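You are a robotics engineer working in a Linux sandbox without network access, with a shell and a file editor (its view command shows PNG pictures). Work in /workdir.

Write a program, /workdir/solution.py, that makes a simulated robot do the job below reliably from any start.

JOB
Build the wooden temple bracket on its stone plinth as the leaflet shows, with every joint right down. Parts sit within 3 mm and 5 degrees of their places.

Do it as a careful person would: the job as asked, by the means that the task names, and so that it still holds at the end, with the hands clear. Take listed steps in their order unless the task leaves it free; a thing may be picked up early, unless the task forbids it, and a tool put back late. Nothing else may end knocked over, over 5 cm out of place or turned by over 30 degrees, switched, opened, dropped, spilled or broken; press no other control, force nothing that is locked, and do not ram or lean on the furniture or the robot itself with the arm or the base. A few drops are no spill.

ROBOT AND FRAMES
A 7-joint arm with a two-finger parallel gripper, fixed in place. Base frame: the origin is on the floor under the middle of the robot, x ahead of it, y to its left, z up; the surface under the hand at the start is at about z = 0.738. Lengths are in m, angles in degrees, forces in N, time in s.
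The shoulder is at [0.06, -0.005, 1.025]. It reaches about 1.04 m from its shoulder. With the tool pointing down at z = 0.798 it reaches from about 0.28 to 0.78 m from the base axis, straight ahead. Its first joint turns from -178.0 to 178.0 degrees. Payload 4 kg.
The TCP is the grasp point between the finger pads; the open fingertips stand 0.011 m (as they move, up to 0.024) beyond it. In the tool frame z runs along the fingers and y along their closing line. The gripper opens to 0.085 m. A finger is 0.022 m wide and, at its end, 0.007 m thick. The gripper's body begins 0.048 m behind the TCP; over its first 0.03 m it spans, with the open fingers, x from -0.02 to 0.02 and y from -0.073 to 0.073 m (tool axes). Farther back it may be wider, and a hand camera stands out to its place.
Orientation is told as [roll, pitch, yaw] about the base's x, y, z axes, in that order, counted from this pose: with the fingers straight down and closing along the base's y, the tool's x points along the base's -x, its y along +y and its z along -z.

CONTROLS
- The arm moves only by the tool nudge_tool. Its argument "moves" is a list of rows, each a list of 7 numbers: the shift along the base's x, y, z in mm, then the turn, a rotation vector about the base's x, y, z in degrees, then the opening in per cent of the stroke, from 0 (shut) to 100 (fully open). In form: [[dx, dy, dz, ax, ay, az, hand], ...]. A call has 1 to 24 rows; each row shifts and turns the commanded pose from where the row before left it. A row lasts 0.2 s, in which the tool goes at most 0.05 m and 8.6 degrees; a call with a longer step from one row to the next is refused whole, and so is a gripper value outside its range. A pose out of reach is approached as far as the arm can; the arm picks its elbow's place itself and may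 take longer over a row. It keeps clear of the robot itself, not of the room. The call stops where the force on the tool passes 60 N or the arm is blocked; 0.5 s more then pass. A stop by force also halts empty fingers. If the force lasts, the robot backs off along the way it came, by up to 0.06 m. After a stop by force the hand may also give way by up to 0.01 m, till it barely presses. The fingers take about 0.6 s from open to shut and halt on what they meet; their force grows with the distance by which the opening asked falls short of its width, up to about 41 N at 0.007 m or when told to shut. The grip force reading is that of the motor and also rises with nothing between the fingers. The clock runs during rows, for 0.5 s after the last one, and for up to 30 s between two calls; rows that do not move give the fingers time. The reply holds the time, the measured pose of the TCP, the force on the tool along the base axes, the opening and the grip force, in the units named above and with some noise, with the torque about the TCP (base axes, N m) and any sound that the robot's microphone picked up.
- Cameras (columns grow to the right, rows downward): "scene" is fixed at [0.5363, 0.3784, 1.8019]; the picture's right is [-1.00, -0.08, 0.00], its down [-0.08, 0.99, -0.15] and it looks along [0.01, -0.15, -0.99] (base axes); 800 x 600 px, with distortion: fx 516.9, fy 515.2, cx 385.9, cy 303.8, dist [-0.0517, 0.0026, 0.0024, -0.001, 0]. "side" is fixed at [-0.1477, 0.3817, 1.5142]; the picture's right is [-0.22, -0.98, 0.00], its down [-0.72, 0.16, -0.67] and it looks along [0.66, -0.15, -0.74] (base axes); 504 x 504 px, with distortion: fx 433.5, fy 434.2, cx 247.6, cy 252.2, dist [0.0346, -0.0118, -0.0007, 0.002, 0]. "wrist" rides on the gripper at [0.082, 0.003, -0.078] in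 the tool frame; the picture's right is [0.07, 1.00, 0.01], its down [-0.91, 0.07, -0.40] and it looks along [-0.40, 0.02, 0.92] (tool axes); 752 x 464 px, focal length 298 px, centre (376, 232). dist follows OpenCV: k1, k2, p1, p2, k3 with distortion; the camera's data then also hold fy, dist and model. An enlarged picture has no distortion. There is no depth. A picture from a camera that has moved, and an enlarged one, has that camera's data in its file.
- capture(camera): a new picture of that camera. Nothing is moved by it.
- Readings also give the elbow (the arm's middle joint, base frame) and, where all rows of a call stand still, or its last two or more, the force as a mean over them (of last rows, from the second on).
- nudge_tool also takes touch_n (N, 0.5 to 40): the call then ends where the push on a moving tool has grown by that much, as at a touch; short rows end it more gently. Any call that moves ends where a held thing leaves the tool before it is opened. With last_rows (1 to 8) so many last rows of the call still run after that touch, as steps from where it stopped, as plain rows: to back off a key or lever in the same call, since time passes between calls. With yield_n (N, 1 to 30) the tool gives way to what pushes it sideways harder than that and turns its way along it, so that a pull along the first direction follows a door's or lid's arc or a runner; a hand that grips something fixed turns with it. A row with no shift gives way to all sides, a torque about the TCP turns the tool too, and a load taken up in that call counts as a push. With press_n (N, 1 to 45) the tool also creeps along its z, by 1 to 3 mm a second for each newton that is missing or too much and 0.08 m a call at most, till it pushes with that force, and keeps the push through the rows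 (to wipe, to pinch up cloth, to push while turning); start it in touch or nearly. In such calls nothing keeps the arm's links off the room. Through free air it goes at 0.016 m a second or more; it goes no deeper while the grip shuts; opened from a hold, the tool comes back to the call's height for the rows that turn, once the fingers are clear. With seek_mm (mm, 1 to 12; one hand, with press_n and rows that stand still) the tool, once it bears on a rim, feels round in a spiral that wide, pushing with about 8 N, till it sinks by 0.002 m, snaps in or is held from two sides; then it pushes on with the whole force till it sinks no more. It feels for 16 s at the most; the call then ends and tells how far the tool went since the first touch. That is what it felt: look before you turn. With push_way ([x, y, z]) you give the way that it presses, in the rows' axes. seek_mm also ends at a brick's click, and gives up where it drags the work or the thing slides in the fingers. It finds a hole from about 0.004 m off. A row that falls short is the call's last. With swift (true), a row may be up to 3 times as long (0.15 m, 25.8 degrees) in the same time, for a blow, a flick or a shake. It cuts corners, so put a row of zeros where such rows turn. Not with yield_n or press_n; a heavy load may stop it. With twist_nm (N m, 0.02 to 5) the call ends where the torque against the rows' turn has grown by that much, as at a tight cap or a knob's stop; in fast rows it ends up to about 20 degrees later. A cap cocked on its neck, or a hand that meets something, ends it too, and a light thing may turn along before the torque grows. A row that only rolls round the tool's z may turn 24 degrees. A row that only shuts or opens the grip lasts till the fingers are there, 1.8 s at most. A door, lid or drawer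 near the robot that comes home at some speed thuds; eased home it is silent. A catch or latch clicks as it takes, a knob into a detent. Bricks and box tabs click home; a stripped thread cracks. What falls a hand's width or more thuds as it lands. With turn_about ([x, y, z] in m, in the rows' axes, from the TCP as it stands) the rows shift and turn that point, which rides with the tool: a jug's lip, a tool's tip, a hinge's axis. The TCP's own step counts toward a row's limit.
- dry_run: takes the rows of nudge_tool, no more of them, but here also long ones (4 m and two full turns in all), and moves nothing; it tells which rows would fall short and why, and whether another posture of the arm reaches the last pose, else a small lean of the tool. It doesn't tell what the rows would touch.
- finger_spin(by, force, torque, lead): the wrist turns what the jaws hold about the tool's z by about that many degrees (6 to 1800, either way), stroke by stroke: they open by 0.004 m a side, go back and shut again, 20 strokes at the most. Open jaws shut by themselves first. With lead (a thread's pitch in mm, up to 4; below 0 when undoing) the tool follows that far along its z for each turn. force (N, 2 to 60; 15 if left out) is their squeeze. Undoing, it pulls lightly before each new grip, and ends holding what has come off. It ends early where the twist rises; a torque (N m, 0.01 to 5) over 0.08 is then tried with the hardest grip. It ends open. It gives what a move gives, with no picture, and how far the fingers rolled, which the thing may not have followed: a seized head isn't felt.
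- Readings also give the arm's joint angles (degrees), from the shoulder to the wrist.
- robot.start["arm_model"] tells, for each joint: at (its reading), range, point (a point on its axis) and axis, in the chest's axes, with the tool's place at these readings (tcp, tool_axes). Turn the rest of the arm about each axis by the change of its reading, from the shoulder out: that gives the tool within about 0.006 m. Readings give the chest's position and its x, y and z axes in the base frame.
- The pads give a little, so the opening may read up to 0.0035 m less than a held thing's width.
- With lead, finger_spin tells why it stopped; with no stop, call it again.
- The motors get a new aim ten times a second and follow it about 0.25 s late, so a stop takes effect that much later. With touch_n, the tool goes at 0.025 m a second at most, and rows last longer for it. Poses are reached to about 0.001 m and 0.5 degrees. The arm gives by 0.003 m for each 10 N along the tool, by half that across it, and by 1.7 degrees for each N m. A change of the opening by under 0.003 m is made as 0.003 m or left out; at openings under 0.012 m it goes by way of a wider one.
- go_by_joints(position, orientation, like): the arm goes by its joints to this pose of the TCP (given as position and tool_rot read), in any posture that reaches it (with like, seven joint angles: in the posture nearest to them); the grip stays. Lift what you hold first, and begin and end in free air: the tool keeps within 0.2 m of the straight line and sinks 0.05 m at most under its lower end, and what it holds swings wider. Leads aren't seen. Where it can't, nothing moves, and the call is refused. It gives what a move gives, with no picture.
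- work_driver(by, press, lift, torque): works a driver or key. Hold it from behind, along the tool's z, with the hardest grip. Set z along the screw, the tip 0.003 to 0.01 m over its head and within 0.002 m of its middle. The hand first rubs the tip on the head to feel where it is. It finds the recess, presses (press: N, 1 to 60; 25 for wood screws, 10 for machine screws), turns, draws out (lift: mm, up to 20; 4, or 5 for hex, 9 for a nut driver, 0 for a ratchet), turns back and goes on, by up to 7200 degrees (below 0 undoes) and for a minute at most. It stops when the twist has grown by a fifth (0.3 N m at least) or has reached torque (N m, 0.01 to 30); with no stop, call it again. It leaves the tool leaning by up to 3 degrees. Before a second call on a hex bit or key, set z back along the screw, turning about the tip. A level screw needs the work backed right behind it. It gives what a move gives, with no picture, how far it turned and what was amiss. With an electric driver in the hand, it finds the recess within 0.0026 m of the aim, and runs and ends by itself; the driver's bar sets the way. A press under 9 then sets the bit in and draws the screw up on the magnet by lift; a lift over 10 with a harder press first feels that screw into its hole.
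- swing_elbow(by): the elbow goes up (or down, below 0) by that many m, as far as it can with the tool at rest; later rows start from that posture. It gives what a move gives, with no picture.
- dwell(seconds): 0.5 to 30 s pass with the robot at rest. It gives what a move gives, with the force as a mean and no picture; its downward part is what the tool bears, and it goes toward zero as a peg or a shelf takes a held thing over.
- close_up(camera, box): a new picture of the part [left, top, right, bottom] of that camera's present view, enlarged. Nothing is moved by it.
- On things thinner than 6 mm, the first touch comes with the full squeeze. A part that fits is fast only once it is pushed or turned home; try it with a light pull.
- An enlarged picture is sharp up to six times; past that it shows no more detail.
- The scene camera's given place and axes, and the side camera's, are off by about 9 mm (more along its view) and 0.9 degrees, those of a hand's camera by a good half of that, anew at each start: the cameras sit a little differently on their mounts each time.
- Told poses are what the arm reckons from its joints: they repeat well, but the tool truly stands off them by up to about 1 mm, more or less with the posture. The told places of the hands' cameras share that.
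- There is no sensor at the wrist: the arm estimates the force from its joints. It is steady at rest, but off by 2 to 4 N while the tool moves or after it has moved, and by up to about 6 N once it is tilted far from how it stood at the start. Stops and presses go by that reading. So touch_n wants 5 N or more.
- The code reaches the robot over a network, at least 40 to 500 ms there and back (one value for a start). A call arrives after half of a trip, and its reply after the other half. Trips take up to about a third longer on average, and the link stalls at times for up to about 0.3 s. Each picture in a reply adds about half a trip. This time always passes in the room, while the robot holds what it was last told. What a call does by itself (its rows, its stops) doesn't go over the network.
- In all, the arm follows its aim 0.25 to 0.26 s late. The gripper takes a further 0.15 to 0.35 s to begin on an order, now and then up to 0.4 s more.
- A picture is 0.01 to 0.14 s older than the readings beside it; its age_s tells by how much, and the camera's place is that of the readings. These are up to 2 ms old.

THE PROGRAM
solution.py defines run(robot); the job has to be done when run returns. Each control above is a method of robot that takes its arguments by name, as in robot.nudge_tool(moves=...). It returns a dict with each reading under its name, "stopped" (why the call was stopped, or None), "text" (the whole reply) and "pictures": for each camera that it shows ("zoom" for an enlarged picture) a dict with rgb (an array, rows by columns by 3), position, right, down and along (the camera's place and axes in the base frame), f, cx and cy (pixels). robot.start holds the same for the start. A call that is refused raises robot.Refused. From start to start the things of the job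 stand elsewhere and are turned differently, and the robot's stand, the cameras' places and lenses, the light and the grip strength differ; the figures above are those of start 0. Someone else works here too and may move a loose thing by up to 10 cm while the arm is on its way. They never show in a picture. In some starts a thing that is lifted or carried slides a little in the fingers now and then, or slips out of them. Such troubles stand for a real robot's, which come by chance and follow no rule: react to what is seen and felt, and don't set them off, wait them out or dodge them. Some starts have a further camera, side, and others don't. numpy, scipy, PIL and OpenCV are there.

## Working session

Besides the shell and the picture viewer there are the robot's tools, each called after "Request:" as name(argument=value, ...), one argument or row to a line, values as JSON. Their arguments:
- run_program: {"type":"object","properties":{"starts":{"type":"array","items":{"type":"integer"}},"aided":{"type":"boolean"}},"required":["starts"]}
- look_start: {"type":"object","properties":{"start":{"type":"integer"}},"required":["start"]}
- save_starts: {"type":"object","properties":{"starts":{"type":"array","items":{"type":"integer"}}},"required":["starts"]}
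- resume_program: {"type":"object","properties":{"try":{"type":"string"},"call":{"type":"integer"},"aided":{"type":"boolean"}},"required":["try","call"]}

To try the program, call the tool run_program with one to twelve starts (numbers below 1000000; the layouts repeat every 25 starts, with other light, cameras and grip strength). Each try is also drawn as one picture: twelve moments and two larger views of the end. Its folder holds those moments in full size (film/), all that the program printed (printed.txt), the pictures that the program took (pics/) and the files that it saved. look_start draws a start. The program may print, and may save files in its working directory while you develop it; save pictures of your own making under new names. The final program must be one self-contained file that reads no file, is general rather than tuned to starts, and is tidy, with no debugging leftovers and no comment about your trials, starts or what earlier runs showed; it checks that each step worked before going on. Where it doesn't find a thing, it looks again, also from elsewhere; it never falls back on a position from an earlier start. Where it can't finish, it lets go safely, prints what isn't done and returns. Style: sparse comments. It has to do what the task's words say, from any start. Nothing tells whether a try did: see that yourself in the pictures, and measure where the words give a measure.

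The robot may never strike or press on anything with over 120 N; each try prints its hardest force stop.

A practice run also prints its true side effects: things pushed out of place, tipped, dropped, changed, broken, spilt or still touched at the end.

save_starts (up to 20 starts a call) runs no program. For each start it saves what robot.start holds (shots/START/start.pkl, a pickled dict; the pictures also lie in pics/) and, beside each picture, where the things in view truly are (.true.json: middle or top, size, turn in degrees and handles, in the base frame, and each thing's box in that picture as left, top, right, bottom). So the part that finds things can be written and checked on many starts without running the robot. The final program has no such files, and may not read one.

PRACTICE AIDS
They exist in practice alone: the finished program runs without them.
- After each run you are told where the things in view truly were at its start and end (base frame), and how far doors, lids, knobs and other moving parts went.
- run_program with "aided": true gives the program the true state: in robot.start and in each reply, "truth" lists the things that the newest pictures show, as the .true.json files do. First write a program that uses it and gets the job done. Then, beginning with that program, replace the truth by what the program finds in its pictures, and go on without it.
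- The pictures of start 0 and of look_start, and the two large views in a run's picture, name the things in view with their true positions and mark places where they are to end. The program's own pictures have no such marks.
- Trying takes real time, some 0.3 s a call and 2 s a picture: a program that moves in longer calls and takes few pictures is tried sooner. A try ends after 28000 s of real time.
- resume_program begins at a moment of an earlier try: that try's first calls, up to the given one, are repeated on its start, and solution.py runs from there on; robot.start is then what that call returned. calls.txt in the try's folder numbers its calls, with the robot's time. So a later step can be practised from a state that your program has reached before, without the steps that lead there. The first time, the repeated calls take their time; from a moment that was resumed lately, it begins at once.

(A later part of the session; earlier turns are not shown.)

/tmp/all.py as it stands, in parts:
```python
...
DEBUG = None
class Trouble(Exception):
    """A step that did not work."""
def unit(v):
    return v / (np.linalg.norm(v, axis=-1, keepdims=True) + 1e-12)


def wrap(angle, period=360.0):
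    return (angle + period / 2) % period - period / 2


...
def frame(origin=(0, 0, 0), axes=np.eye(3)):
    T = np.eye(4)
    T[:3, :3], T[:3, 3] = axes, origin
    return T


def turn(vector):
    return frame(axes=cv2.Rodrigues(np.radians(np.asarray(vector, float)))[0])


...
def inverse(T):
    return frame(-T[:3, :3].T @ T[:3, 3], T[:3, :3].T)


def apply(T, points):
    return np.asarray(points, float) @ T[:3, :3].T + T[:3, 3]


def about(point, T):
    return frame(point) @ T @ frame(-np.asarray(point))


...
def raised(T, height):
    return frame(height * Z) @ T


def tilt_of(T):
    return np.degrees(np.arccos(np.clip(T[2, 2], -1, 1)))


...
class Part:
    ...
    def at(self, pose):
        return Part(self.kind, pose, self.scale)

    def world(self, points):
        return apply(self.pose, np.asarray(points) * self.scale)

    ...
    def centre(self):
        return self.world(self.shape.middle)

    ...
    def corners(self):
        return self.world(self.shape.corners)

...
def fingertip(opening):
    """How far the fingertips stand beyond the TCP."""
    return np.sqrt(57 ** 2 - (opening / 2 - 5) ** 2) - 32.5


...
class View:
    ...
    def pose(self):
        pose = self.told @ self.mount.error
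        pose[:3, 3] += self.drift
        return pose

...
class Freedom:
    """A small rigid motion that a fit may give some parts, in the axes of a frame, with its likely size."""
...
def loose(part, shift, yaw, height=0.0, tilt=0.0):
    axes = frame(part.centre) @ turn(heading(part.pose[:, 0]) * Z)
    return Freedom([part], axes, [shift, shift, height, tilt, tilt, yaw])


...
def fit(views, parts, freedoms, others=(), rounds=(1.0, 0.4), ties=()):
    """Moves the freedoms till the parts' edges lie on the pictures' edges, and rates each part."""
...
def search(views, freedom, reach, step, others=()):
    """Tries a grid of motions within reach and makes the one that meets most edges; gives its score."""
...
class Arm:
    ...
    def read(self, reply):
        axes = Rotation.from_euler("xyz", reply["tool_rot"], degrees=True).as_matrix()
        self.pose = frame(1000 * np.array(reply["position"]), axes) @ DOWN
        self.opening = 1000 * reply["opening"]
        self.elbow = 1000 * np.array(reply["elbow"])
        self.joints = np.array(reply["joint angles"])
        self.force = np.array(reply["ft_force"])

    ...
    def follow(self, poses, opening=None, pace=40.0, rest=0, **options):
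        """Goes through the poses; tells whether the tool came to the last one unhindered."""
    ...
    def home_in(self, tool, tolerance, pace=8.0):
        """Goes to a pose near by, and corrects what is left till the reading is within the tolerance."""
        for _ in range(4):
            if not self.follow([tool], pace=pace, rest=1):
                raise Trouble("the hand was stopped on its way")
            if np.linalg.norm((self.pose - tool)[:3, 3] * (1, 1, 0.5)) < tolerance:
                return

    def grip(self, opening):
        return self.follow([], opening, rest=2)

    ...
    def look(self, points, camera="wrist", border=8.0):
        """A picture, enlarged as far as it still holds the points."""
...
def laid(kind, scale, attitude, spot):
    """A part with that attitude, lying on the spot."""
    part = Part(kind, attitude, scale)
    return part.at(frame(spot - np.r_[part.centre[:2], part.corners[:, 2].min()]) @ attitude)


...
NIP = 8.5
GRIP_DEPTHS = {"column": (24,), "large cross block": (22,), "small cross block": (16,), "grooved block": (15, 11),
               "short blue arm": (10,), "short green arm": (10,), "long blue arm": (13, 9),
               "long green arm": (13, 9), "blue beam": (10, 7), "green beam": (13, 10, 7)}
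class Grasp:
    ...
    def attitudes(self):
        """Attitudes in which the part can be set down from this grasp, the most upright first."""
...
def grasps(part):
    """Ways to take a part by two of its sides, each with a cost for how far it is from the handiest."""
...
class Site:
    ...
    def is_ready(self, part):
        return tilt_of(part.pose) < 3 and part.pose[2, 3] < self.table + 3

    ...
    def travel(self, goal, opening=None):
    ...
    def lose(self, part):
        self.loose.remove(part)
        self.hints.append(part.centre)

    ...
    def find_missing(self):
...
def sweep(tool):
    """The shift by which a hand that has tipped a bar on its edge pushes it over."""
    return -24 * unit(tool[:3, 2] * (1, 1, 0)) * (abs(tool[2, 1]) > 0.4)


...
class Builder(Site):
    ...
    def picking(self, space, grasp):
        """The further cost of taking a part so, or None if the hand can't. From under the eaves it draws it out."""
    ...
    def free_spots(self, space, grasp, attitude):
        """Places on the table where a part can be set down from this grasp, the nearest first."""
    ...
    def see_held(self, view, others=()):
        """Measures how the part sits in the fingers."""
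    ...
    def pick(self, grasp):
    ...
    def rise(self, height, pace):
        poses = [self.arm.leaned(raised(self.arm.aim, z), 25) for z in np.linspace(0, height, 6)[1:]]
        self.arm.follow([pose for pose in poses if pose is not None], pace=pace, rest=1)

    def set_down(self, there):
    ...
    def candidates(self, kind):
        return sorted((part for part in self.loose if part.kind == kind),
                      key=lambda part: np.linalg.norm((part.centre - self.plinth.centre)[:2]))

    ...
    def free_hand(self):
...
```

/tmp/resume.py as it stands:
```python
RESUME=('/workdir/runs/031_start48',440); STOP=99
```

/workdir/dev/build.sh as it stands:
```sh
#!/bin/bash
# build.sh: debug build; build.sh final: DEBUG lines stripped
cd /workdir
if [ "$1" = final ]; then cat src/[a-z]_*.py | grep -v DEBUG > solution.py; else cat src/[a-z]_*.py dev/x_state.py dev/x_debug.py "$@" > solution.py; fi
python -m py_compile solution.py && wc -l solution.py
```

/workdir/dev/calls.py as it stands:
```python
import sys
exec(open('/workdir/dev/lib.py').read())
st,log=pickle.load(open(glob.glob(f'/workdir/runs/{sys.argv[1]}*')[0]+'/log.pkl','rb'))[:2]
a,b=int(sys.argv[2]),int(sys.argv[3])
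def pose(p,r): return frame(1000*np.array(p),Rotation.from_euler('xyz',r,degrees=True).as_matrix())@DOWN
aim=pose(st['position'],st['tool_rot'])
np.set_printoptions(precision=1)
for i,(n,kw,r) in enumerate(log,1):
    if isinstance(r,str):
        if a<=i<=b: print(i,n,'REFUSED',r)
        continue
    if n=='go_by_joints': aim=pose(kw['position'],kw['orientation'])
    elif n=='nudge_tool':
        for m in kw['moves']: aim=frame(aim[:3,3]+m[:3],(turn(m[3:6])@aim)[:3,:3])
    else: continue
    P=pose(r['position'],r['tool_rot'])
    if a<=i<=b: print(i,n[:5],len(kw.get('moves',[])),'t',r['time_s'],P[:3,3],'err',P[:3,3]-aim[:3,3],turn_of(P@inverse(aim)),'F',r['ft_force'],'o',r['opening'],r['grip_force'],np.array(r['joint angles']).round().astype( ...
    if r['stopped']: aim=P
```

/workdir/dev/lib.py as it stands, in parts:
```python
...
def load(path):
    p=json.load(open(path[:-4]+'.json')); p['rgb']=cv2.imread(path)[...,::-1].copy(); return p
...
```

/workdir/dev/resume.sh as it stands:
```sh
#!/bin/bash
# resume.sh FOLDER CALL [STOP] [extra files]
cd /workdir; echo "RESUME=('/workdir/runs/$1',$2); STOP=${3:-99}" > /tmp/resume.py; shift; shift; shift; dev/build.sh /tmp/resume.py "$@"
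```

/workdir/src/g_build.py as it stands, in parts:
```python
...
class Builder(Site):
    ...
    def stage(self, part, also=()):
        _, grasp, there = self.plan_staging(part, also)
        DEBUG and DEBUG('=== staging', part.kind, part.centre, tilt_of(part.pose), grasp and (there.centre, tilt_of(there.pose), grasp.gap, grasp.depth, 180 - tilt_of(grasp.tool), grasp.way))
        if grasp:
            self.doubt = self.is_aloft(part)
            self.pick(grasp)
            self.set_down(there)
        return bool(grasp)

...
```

```bash
cd /workdir; grep -E "ROLL|no plan|Error|staging|FOUND|stopped" runs/033_start48/debug.txt | awk '{$2="";$3="";print}' | sed -E 's/([0-9][0-9]+)\.[0-9]*/\1/g; s/ +/ /g; s/\[0. 0. 1.\]//; s/=== staging//' | grep -v ROLL | cut -c1-120;  python dev/calls.py 033_start48 450 456
```

```text
440  short blue arm [305 358 752 ] 90 ([286 370 759] 50 7 8.50 0.00 )
464 FOUND short blue arm [285 373 753] 0.76 91 1.14
464  short blue arm [285 373 752 ] 90 ([286 370 759] 50 7 8.50 0.00 )
489 FOUND short blue arm [292 354 758] 0.82 0.86 0.79
510 FOUND short blue arm [291 361 753] 0.78 89 0.86
510  short blue arm [291 361 752 ] 90 ([286 370 759] 50 7 8.50 0.00 )
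531 FOUND short blue arm [287 365 753] 0.76 89 1.40
531  short blue arm [287 365 752 ] 90 ([286 370 759] 50 7 8.50 0.00 )
552 FOUND short blue arm [280 384 759] 0.89 0.49 1.05
570 FOUND short green arm [117 434 758] 0.77 0.18 0.40
591 FOUND short green arm [313 295 753] 0.86 89 0.83
591  short green arm [313 295 752 ] 90 ([306 290 759] 50 7 8.50 0.00 )
614 FOUND short green arm [308 289 753] 0.79 89 0.88
614  short green arm [308 289 752 ] 90 ([306 290 759] 50 7 8.50 0.00 )
635 FOUND short green arm [288 292 759] 0.77 0.30 0.80
656 FOUND blue beam [665 203 753] 0.90 90 0.52
656  blue beam [665 203 752 ] 90 ([666 210 756] 50 7 8.50 0.00 )
680 FOUND blue beam [664 220 753 ] 0.90 92 1.12
680  blue beam [664 220 752 ] 90 ([666 210 756] 50 7 8.50 0.00 )
705 FOUND blue beam [664 218 753] 0.88 92 1.18
705  blue beam [664 218 752 ] 90 ([666 210 756] 50 7 8.50 0.00 )
712 stopped stopped in row 5: the held thing left the tool; the commanded pose is now the measured one [-0.4 1.2 -2.2]
712 TROUBLE Trouble('the blue beam did not come up') : DEBUG('TROUBLE', 'no plan', kind); break
735 FOUND blue beam [663 218 752] 0.88 93 1.17
758 FOUND green beam [409 482 753] 0.84 89 0.71
758  green beam [409 482 752 ] 90 ([406 470 756] 50 7 8.50 0.00 )
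779 FOUND green beam [398 473 753] 0.95 0.21 0.37
800 FOUND long green arm [677 335 753] 0.83 90 0.98
800  long green arm [677 335 752 ] 90 ([646 30 759] 50 7 8.50 0.00 )
821 FOUND long green arm [652 17 758] 0.82 0.32 0.79
846 FOUND long blue arm [682 332 753] 0.76 94 1.90
846  long blue arm [682 332 753] 94 ([686 330 752 ] 90 7 12 15 )
866 FOUND long blue arm [686 330 753] 0.77 94 2.08
866  long blue arm [686 330 753] 94 ([686 330 752 ] 90 7 12 15 )
886 FOUND long blue arm [686 330 753] 0.84 90 1.14
886  long blue arm [686 330 752 ] 90 ([686 330 752 ] 90 7 12 15 )
907 FOUND long blue arm [686 330 753] 0.80 92 1.50
451 nudge 3 t 1443.9 [316.9 361.9 790. ] err [ 6.4 -5.2 -3.5] [-0.   0.2  0.3] F [-0.7, 2.5, -1.3] o 0.0224 30.8 [  54   48   37  124  -90   66 -110]  
452 nudge 8 t 1446.4 [316.5 361.3 776.7] err [ 6.1 -5.4 -2.9] [ 0.   0.2 -0.1] F [0.3, 1.9, -0.1] o 0.0224 30.3 [  54   50   37  124  -93   66 -108]  
453 nudge 2 t 1448.1 [316.5 361.3 776.7] err [ 6.1 -5.4 -2.9] [ 0.   0.2 -0.1] F [0.0, 1.8, -0.5] o 0.0253 0.0 [  54   50   37  124  -93   66 -108]  
454 nudge 14 t 1451.8 [324.9 337.9 780.8] err [ 7.  -6.  -2.8] [ 0.   0.2 -0.1] F [-1.4, 1.7, -1.7] o 0.0253 0.0 [  51   50   38  125  -90   68 -106]  
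455 nudge 6 t 1453.9 [324.4 338.4 815.6] err [ 6.5 -5.5 -3. ] [ 0.   0.2 -0.1] F [-0.6, 0.6, -2.6] o 0.0253 0.0 [  53   45   40  125  -85   68 -112]  
456 nudge 1 t 1455.2 [324.4 338.2 815.4] err [ 6.5 -5.7 -3.2] [ 0.   0.2 -0.1] F [-0.7, 0.4, -2.5] o 0.0253 0.1 [  53   45   40  125  -85   68 -112]  
```

```bash
cd /workdir; cat > dev/x_roll2.py <<'E'
def _look(self, part, tag):
    arm = self.arm; view = arm.look(part.bounds, border=15)
    best = None
    for roll in (-40, -20, 0, 20, 40):
        p = part.at(about(part.centre, turn(roll * part.pose[:3, 0])) @ part.pose)
        search([view], Freedom([p], frame(p.centre, p.pose[:3, :3]), [1] * 6), [3, 12, 12, 10, 0, 3], 1.5)
        fit([view], [p], [loose(p, 3, 5, 3, 8)], rounds=(1.5, 0.8, 0.4))
        if best is None or p.quality > best.quality: best = p
    pads = arm.pose @ frame(fingertip(arm.opening) * Z)
    DEBUG('LOOK', tag, 'tilt', tilt_of(best.pose), 'q', best.quality, 'low', best.corners[:, 2].min() - self.table, 'in pads', apply(inverse(pads), best.world(best.shape.body.middle)), 'o', arm.opening, 'z', arm.pose[2, 3], view=view, parts=[best])
    return best
def _set_down(self, there):
    arm, tool = self.arm, there.pose @ inverse(self.held.pose)
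    self.travel(raised(tool, 22))
    with contextlib.suppress(Trouble):
        self.see_held(arm.look(self.held.at(arm.pose @ self.held.pose).bounds), self.parts)
    tool = there.pose @ inverse(self.held.pose)
    arm.home_in(raised(tool, 14), 1.5)
    arm.follow([tool], pace=2, rest=1, touch_n=7)
    watch = tilt_of(there.pose) > 45
    p = watch and _look(self, there, 'down')
    arm.grip(arm.opening + 3.2); self.held = None
    p = watch and _look(self, p, 'open')
    start = arm.aim
    for share, lift in ((0.25, 2.8), (0.5, 4), (1, 4)):
        arm.follow([frame(share * sweep(tool) + lift * Z) @ start], pace=2, touch_n=9)
        p = watch and _look(self, p, share)
    self.rise(35, 10)
    self.loose.append(there); self.lose(there)
Builder.set_down = _set_down
E
sed -i "s/for kind in ('short blue arm'.*/for kind in KINDS:/" dev/x_roll.py; echo "KINDS=('short blue arm','short blue arm','blue beam')" > /tmp/k.py; dev/resume.sh 031_start48 440 99 dev/x_roll.py dev/x_roll2.py /tmp/k.py
```

```text
2471 solution.py
```

Request:
resume_program(
  try="031_start48",
  call=440,
)

```text
start 48: the program ran to its end; ended at 1920 s after 228 calls; force stops 0; side effects: none; picture: runs/034_start48/film.png
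truly, at the start (base frame, m): stone plinth middle [0.508, 0.311, 0.767], turned 44.0 degrees; round column middle [0.627, 0.073, 0.774], turned -44.0 degrees; large cross block middle [0.834, 0.241, 0.759], turned -139.0 degrees; short blue arm middle [0.279, 0.331, 0.759], turned -16.0 degrees; short green arm middle [0.167, 0.398, 0.759], turned -54.0 degrees; grooved block middle [0.493, 0.135, 0.754], turned 159.0 degrees; grooved block middle [0.601, 0.114, 0.754], turned -136.0 degrees; grooved block middle [0.383, 0.231, 0.754], turned 11.0 degrees; grooved block middle [0.516, 0.188, 0.754], turned -138.0 degrees; small cross block middle [0.662, -0.012, 0.754], turned -26.0 degrees; long blue arm middle [0.277, 0.622, 0.759], turned -128.0 degrees; long green arm middle [0.436, 0.397, 0.759], turned 54.0 degrees; grooved block middle [0.859, 0.104, 0.754], turned 13.0 degrees; grooved block middle [0.758, 0.128, 0.754], turned 176.0 degrees; grooved block middle [0.752, 0.303, 0.754], turned -145.0 degrees; grooved block middle [0.732, -0.011, 0.754], turned 118.0 degrees
truly, at the end (base frame, m): stone plinth middle [0.508, 0.311, 0.767], turned 44.0 degrees; round column middle [0.507, 0.312, 0.806], turned -136.0 degrees; large cross block middle [0.507, 0.311, 0.839], turned 134.0 degrees; short blue arm middle [0.279, 0.385, 0.759], turned 25.0 degrees; short green arm middle [0.167, 0.398, 0.759], turned -54.0 degrees; grooved block middle [0.493, 0.135, 0.754], turned 159.0 degrees; grooved block middle [0.601, 0.114, 0.754], turned -136.0 degrees; grooved block middle [0.383, 0.231, 0.754], turned 11.0 degrees; grooved block middle [0.516, 0.188, 0.754], turned -138.0 degrees; small cross block middle [0.662, -0.012, 0.754], turned -26.0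 degrees; long blue arm middle [0.277, 0.622, 0.759], turned -128.0 degrees; long green arm middle [0.436, 0.397, 0.759], turned 54.0 degrees; grooved block middle [0.859, 0.104, 0.754], turned 13.0 degrees; grooved block middle [0.758, 0.128, 0.754], turned 176.0 degrees; grooved block middle [0.752, 0.303, 0.754], turned -145.0 degrees; grooved block middle [0.732, -0.011, 0.754], turned 118.0 degrees
471  ROLL short blue arm 90.00 90.00
503  ROLL short blue arm 90.00 0.00
554  ROLL short blue arm 90.00 90.00
582  ROLL short blue arm 90.00 0.00
636  ROLL blue beam 90.00 90.00
668  ROLL blue beam 90.00 0.00
```

```bash
cd /workdir; grep -E "ROLL|LOOK" runs/034_start48/debug.txt | awk '{$2="";$3="";$4="";print}' | tr -s ' ' | cut -c1-120
```

```text
453 down tilt 50.25 q 0.97 low 0.38 in pads [25.23 0.18 -2.06] o 22.40 z 775.03
455 open tilt 89.27 q 0.97 low 0.15 in pads [25. 0.23 5.02] o 25.30 z 775.03
457 0.25 tilt 89.07 q 0.96 low -0.14 in pads [25.56 3.13 10.72] o 25.30 z 777.31
459 0.50 tilt 89.09 q 0.97 low 0.06 in pads [25.31 6.54 16.43] o 25.30 z 779.64
461 1 tilt 89.05 q 0.99 low -0.14 in pads [24.48 16.47 23.45] o 25.30 z 778.54
471 ROLL short blue arm 90.00 90.00
485 down tilt 49.57 q 0.97 low 0.39 in pads [25.87 0.4 -0.06] o 22.90 z 776.66
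487 open tilt 54.00 q 0.98 low 0.47 in pads [25.54 1.9 0.6 ] o 26.40 z 775.89
489 0.25 tilt 48.18 q 0.98 low 0.33 in pads [25.71 2.84 5.27] o 26.40 z 779.10
491 0.50 tilt 0.32 q 0.94 low 0.40 in pads [26.24 -5.06 3.33] o 26.40 z 780.32
493 1 tilt 0.50 q 0.91 low 0.33 in pads [25.43 3.83 10.95] o 26.40 z 780.39
503 ROLL short blue arm 90.00 0.00
537 down tilt 47.60 q 0.91 low 0.42 in pads [25.34 0.43 0.27] o 22.40 z 776.95
539 open tilt 89.59 q 0.99 low 0.15 in pads [25.16 0.02 5.92] o 25.30 z 775.83
541 0.25 tilt 89.60 q 1.00 low 0.12 in pads [25.52 2.47 12.09] o 25.30 z 778.96
543 0.50 tilt 89.61 q 1.00 low 0.05 in pads [25.12 6.17 16.69] o 25.30 z 780.06
545 1 tilt 89.79 q 1.00 low 0.12 in pads [26.04 15.62 24.75] o 25.30 z 780.16
554 ROLL short blue arm 90.00 90.00
565 down tilt 47.38 q 0.92 low 0.59 in pads [25.34 0.38 0.34] o 22.40 z 777.11
567 open tilt 55.57 q 0.95 low -0.26 in pads [24.98 0.93 1.13] o 25.30 z 776.01
569 0.25 tilt 49.80 q 0.93 low -0.04 in pads [24.79 1.92 5.38] o 25.30 z 779.26
571 0.50 tilt 0.10 q 0.96 low 0.62 in pads [25.19 -4.93 3.2 ] o 25.30 z 779.97
573 1 tilt 0.11 q 0.95 low 0.41 in pads [24.3 3.47 11.45] o 25.30 z 780.35
582 ROLL short blue arm 90.00 0.00
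618 down tilt 50.09 q 0.96 low 0.41 in pads [-27.66 0.35 0.6 ] o 18.70 z 776.36
620 open tilt 89.99 q 0.88 low -0.00 in pads [-27.43 4.38 8.77] o 21.60 z 776.46
622 0.25 tilt 90.35 q 0.88 low -0.11 in pads [-26.93 7.29 14.57] o 21.60 z 778.99
624 0.50 tilt 90.62 q 0.91 low -0.43 in pads [-27.2 11.42 19. ] o 21.60 z 779.81
626 1 tilt 90.04 q 0.95 low -0.34 in pads [-27.58 20.52 27.13] o 21.60 z 780.09
636 ROLL blue beam 90.00 90.00
650 down tilt 51.12 q 0.95 low -0.14 in pads [-28.15 0.27 -0.37] o 18.70 z 775.17
652 open tilt 56.03 q 0.99 low -0.04 in pads [-28.03 1.12 0.75] o 21.60 z 775.24
654 0.25 tilt 45.23 q 0.96 low -0.20 in pads [-27.96 2.52 5.39] o 21.60 z 778.06
656 0.50 tilt 1.44 q 0.91 low -0.41 in pads [-27.39 -2.45 5.75] o 21.60 z 778.60
658 1 tilt 2.15 q 0.92 low -0.40 in pads [-28.44 6.89 12.59] o 21.60 z 778.79
668 ROLL blue beam 90.00 0.00
```

```bash
cd /workdir; python - <<'E'
s=open('dev/x_roll2.py').read()
s=s.replace("""    arm.grip(arm.opening + 3.2); self.held = None
""","""    w = arm.opening
    arm.grip(w - 1.6); DEBUG('LOOK', 'eased', arm.opening, _spy.log[-1][2]['grip_force'])
    arm.grip(w + 1.6); self.held = None
""").replace("""    p = watch and _look(self, there, 'down')
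""","""    p = there
""").replace("p = watch and _look(self, p, share)","p = watch and share < 1 and _look(self, p, share)")
open('dev/x_roll2.py','w').write(s)
E
echo "KINDS=('short blue arm','short blue arm','short blue arm','blue beam','green beam','short green arm')" > /tmp/k.py; dev/resume.sh 031_start48 440 99 dev/x_roll.py dev/x_roll2.py /tmp/k.py
```

```text
2473 solution.py
```

Request:
resume_program(
  try="031_start48",
  call=440,
)

```text
start 48: the program ran to its end; ended at 2246 s after 334 calls; force stops 0; side effects: none; picture: runs/035_start48/film.png
truly, at the start (base frame, m): stone plinth middle [0.508, 0.311, 0.767], turned 44.0 degrees; round column middle [0.627, 0.073, 0.774], turned -44.0 degrees; large cross block middle [0.834, 0.241, 0.759], turned -139.0 degrees; short blue arm middle [0.279, 0.331, 0.759], turned -16.0 degrees; short green arm middle [0.167, 0.398, 0.759], turned -54.0 degrees; grooved block middle [0.493, 0.135, 0.754], turned 159.0 degrees; grooved block middle [0.601, 0.114, 0.754], turned -136.0 degrees; grooved block middle [0.383, 0.231, 0.754], turned 11.0 degrees; grooved block middle [0.516, 0.188, 0.754], turned -138.0 degrees; small cross block middle [0.662, -0.012, 0.754], turned -26.0 degrees; long blue arm middle [0.277, 0.622, 0.759], turned -128.0 degrees; long green arm middle [0.436, 0.397, 0.759], turned 54.0 degrees; grooved block middle [0.859, 0.104, 0.754], turned 13.0 degrees; grooved block middle [0.758, 0.128, 0.754], turned 176.0 degrees; grooved block middle [0.752, 0.303, 0.754], turned -145.0 degrees; grooved block middle [0.732, -0.011, 0.754], turned 118.0 degrees
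truly, at the end (base frame, m): stone plinth middle [0.508, 0.311, 0.767], turned 44.0 degrees; round column middle [0.507, 0.312, 0.806], turned -136.0 degrees; large cross block middle [0.507, 0.311, 0.839], turned 134.0 degrees; short blue arm middle [0.285, 0.315, 0.753], turned 31.0 degrees; short green arm middle [0.206, 0.373, 0.753], turned -147.0 degrees; grooved block middle [0.493, 0.135, 0.754], turned 159.0 degrees; grooved block middle [0.601, 0.114, 0.754], turned -136.0 degrees; grooved block middle [0.383, 0.231, 0.754], turned 11.0 degrees; grooved block middle [0.516, 0.188, 0.754], turned -138.0 degrees; small cross block middle [0.662, -0.012, 0.754], turned -26.0 degrees; long blue arm middle [0.277, 0.622, 0.759], turned -128.0 degrees; long green arm middle [0.436, 0.397, 0.759], turned 54.0 degrees; grooved block middle [0.859, 0.104, 0.754], turned 13.0 degrees; grooved block middle [0.758, 0.128, 0.754], turned 176.0 degrees; grooved block middle [0.752, 0.303, 0.754], turned -145.0 degrees; grooved block middle [0.732, -0.011, 0.754], turned 118.0 degrees
470  ROLL short blue arm 90.00 90.00
478  Trouble('the hand was stopped on its way') _down(there)
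    ~~~~~~~~~~~~~^^^^^
498  Trouble('the short blue arm is not where it was') ld(grasp, clear)
    ~~~~~~~
607  ROLL short blue arm 90.00 90.00
712  ROLL short green arm 90.00 90.00
743  ROLL short green arm 90.00 90.00
774  ROLL short green arm 90.00 90.00
```

```bash
cd /workdir; grep -E "ROLL|LOOK" runs/035_start48/debug.txt | awk '{$2="";$3="";$4="";print}' | tr -s ' ' | cut -c1-120
```

```text
453 eased 22.40 17.90
455 open tilt 89.30 q 0.96 low 0.01 in pads [24.86 1.13 6.26] o 23.50 z 775.32
457 0.25 tilt 89.14 q 0.96 low 0.12 in pads [24.9 3.52 12.23] o 23.50 z 778.47
459 0.50 tilt 88.97 q 0.97 low 0.12 in pads [24.73 7.49 17.34] o 23.50 z 779.87
470 ROLL short blue arm 90.00 90.00
527 eased 22.40 17.40
529 open tilt 89.89 q 0.94 low 0.15 in pads [24.89 7.85 11.74] o 24.90 z 775.31
531 0.25 tilt 89.52 q 0.95 low 0.32 in pads [24.56 10.56 17.62] o 24.90 z 778.26
533 0.50 tilt 89.53 q 0.95 low 0.29 in pads [24.8 14.31 22.39] o 24.90 z 779.48
544 ROLL short blue arm 90.00 90.00
558 eased 22.40 17.00
560 open tilt 89.50 q 0.94 low 0.19 in pads [24.4 1.2 8.73] o 23.50 z 776.27
562 0.25 tilt 89.70 q 0.95 low -0.14 in pads [24.68 3.05 14.67] o 23.50 z 779.23
564 0.50 tilt 89.45 q 0.95 low 0.03 in pads [24.66 7.52 19.75] o 23.50 z 780.41
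575 ROLL short blue arm 90.00 90.00
590 eased 22.40 17.30
592 open tilt 89.91 q 0.95 low 0.09 in pads [24.86 0.99 6.52] o 24.90 z 775.60
594 0.25 tilt 89.60 q 0.95 low 0.00 in pads [24.84 3.17 12.85] o 24.90 z 778.85
596 0.50 tilt 89.41 q 0.96 low 0.09 in pads [25.22 6.66 17.21] o 24.90 z 780.05
607 ROLL short blue arm 90.00 90.00
618 eased 16.70 17.30
642 eased 16.70 17.30
667 eased 16.70 17.60
694 eased 22.40 17.20
696 open tilt 89.95 q 0.92 low -0.06 in pads [24.75 7.51 13.41] o 23.50 z 776.72
698 0.25 tilt 89.12 q 0.92 low -0.20 in pads [24.83 10.6 18.8 ] o 23.50 z 778.71
700 0.50 tilt 89.62 q 0.93 low 0.03 in pads [24.56 13.84 24.37] o 23.50 z 781.09
712 ROLL short green arm 90.00 90.00
726 eased 22.40 17.60
728 open tilt 89.54 q 0.92 low 0.07 in pads [24.5 -0.18 8.1 ] o 24.90 z 776.49
730 0.25 tilt 89.35 q 0.94 low 0.00 in pads [24.59 2.13 14.34] o 24.90 z 779.73
732 0.50 tilt 89.52 q 0.92 low -0.21 in pads [24.53 6.09 19.19] o 24.90 z 780.62
743 ROLL short green arm 90.00 90.00
757 eased 22.40 17.60
759 open tilt 89.49 q 0.95 low 0.18 in pads [24.99 -1.87 5.15] o 23.50 z 776.52
761 0.25 tilt 88.90 q 0.93 low 0.09 in pads [25.28 0.71 11.27] o 23.50 z 779.63
763 0.50 tilt 89.81 q 0.94 low 0.28 in pads [25.35 4.93 15.94] o 23.50 z 780.48
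774 ROLL short green arm 90.00 90.00
```

```bash
cd /workdir; cat > dev/x_roll3.py <<'E'
VARIANTS = [('a', 3.2, 0, 0), ('b', 5, 0, 0), ('c', 3.2, 1.2, 0), ('d', 3.2, 0.5, 5), ('e', 4, 0.5, 12), ('f', 5, 1.2, 0)]
_k = [0]
def _set_down(self, there):
    arm, tool = self.arm, there.pose @ inverse(self.held.pose)
    self.travel(raised(tool, 22))
    with contextlib.suppress(Trouble):
        self.see_held(arm.look(self.held.at(arm.pose @ self.held.pose).bounds), self.parts)
    tool = there.pose @ inverse(self.held.pose)
    watch = tilt_of(there.pose) > 45
    name, gap, press, pace = VARIANTS[_k[0] % len(VARIANTS)] if watch else VARIANTS[1]; _k[0] += int(watch)
    arm.home_in(raised(tool, 14), 1.5)
    arm.follow([raised(tool, -press)], pace=2, rest=1, touch_n=9); F = arm.force
    self.held = None
    if pace:
        arm.follow([frame(sweep(tool) * (1 + pace / 15)) @ arm.aim], arm.opening + gap, pace=pace)
    else:
        arm.grip(arm.opening + gap)
        arm.follow([frame(share * sweep(tool) + lift * Z) @ arm.aim for share, lift in ((0.25, 2.8), (0.5, 4), (1, 4))], pace=2, touch_n=9)
    view = arm.look(there.bounds, border=30); trials = []
    axis = there.pose[:3, 0]
    for roll in (-140, -130, -50, -40, 40, 50, 130, 140):
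        att = turn(roll * axis) @ frame(axes=there.pose[:3, :3])
        if abs(wrap(tilt_of(att), 90)) < 2:
            p = laid(there.kind, self.scale, att, np.r_[there.centre[:2], self.table] + sweep(tool) / 2)
            search([view], loose(p, 1, 1), [5, 35, 0, 0, 0, 12], 1.5); fit([view], [p], [loose(p, 3, 5)]); trials.append(p)
    p = max(trials, key=lambda p: p.quality)
    DEBUG('LOOK', name if watch else 'topple', there.kind, round(tilt_of(p.pose)), p.quality, 'moved', (p.centre - there.centre) @ unit(sweep(tool)), F)
    self.rise(35, 10)
    self.loose.append(p)
Builder.set_down = _set_down
def _trials(self):
    def roll(part):
        space = self.space(part); GRIP_DEPTHS[part.kind], old = (NIP / part.scale,), GRIP_DEPTHS[part.kind]
        options = sorted((g for g in grasps(part) if abs(g.hold[2, 0]) < 0.1 and abs(g.depth - NIP) < 0.01), key=lambda g: g.cost); GRIP_DEPTHS[part.kind] = old
        for g in options:
            if self.picking(space, g):
                for att in [frame(axes=part.pose[:3, :3]) @ turn(40 * s * X) for s in (1, -1)] if self.is_ready(part) else g.attitudes()[:1]:
                    for there in self.free_spots(space, g, att):
                        self.pick(g); self.set_down(there); return
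        raise Trouble('no plan')
    for kind, n in (('short blue arm', 12), ('short green arm', 18), ('blue beam', 30)):
        try:
            part = self.candidates(kind)[0]
            for _ in range(30):
                if _k[0] >= n: break
                roll(part); part = self.loose[-1]
        except Exception as e:
            DEBUG('TROUBLE', repr(e), traceback.format_exc()[-300:])
            self.free_hand(); self.find_missing()
Builder.build = _trials
E
grep -m3 "===" runs/031_start25/debug.txt | cut -c1-80; grep "plan grooved" runs/031_start25/debug.txt | cut -c1-30 | head -3;  python - <<'E'
import pickle;print(sorted(pickle.load(open('/workdir/runs/031_start46/log.pkl','rb'))[2])[:5])
E
```

```text
 54   64  123 === make room green beam
 54   64  175 === staging green beam [491.78 378.61 747.39] 0.00 ([725.66 -18.79
 67  122  206 === plan column [722.38 186.37 767.77] (7 23.29 15.00 [-9.27  0.  
154  250  331 === plan grooved
171  275  358 === plan grooved
188  300  383 === plan grooved
[0, 70, 86, 103, 120]
```

```bash
cd /workdir; ls; ls dev src runs | head -150; wc src/*
```

```text
__pycache__
dev
pics
runs
shots
solution.py
src
start0
dev:
base0.py
build.sh
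cal.py
calls.py
clear.py
e.py
ed.py
ev.sh
f.sh
known0.pkl
known1.pkl
known12.pkl
known13.pkl
known16.pkl
known22.pkl
known4.pkl
known6.pkl
known7.pkl
known9.pkl
lapsim.py
lib.py
mont.py
prof.py
resume.sh
t1.py
t2.py
t3.py
t4.py
t5.py
t6.py
t7.py
t8.py
t9.py
x_collect.py
x_debug.py
x_elbow.py
x_hand.py
x_roll.py
x_roll2.py
x_roll3.py
x_state.py
x_trials.py

runs:
003_start2
004_start11
005_start11
006_start11
007_start0
007_start6
008_start1
008_start12
008_start13
008_start16
008_start22
008_start4
008_start7
008_start9
009_start1
010_start1
011_start1
012_start1
013_start1
014_start1
015_start0
015_start1
015_start2
015_start3
015_start4
015_start5
015_start6
015_start7
016_start0
016_start3
017_start0
017_start8
018_start0
019_start0
020_start0
021_start0
021_start1
021_start2
021_start4
021_start6
021_start8
022_start10
022_start14
022_start15
022_start17
022_start18
022_start19
022_start20
022_start21
022_start23
022_start24
023_start10
023_start15
023_start23
023_start24
024_start10
025_start10
026_start25
026_start27
026_start28
026_start30
026_start31
026_start32
026_start34
026_start36
026_start37
026_start38
026_start41
026_start47
027_start41
028_start41
029_start41
030_start25
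030_start26
030_start29
030_start33
030_start35
030_start36
030_start38
030_start39
030_start40
030_start42
030_start43
030_start44
031_start25
031_start36
031_start38
031_start39
031_start45
031_start46
031_start48
031_start49
031_start50
031_start52
031_start53
031_start55
032_start48
033_start48
034_start48
035_start48

src:
a_geom.py
b_fit.py
c_arm.py
   324   1510  11883 src/a_geom.py
   323   1687  15101 src/b_fit.py
   167    984   8349 src/c_arm.py
   347   2202  18321 src/d_find.py
   199   1412  10735 src/e_plan.py
   464   2681  24892 src/f_site.py
   497   3077  27274 src/g_build.py
     4      3     50 src/z_run.py
  2325  13556 116605 total
```

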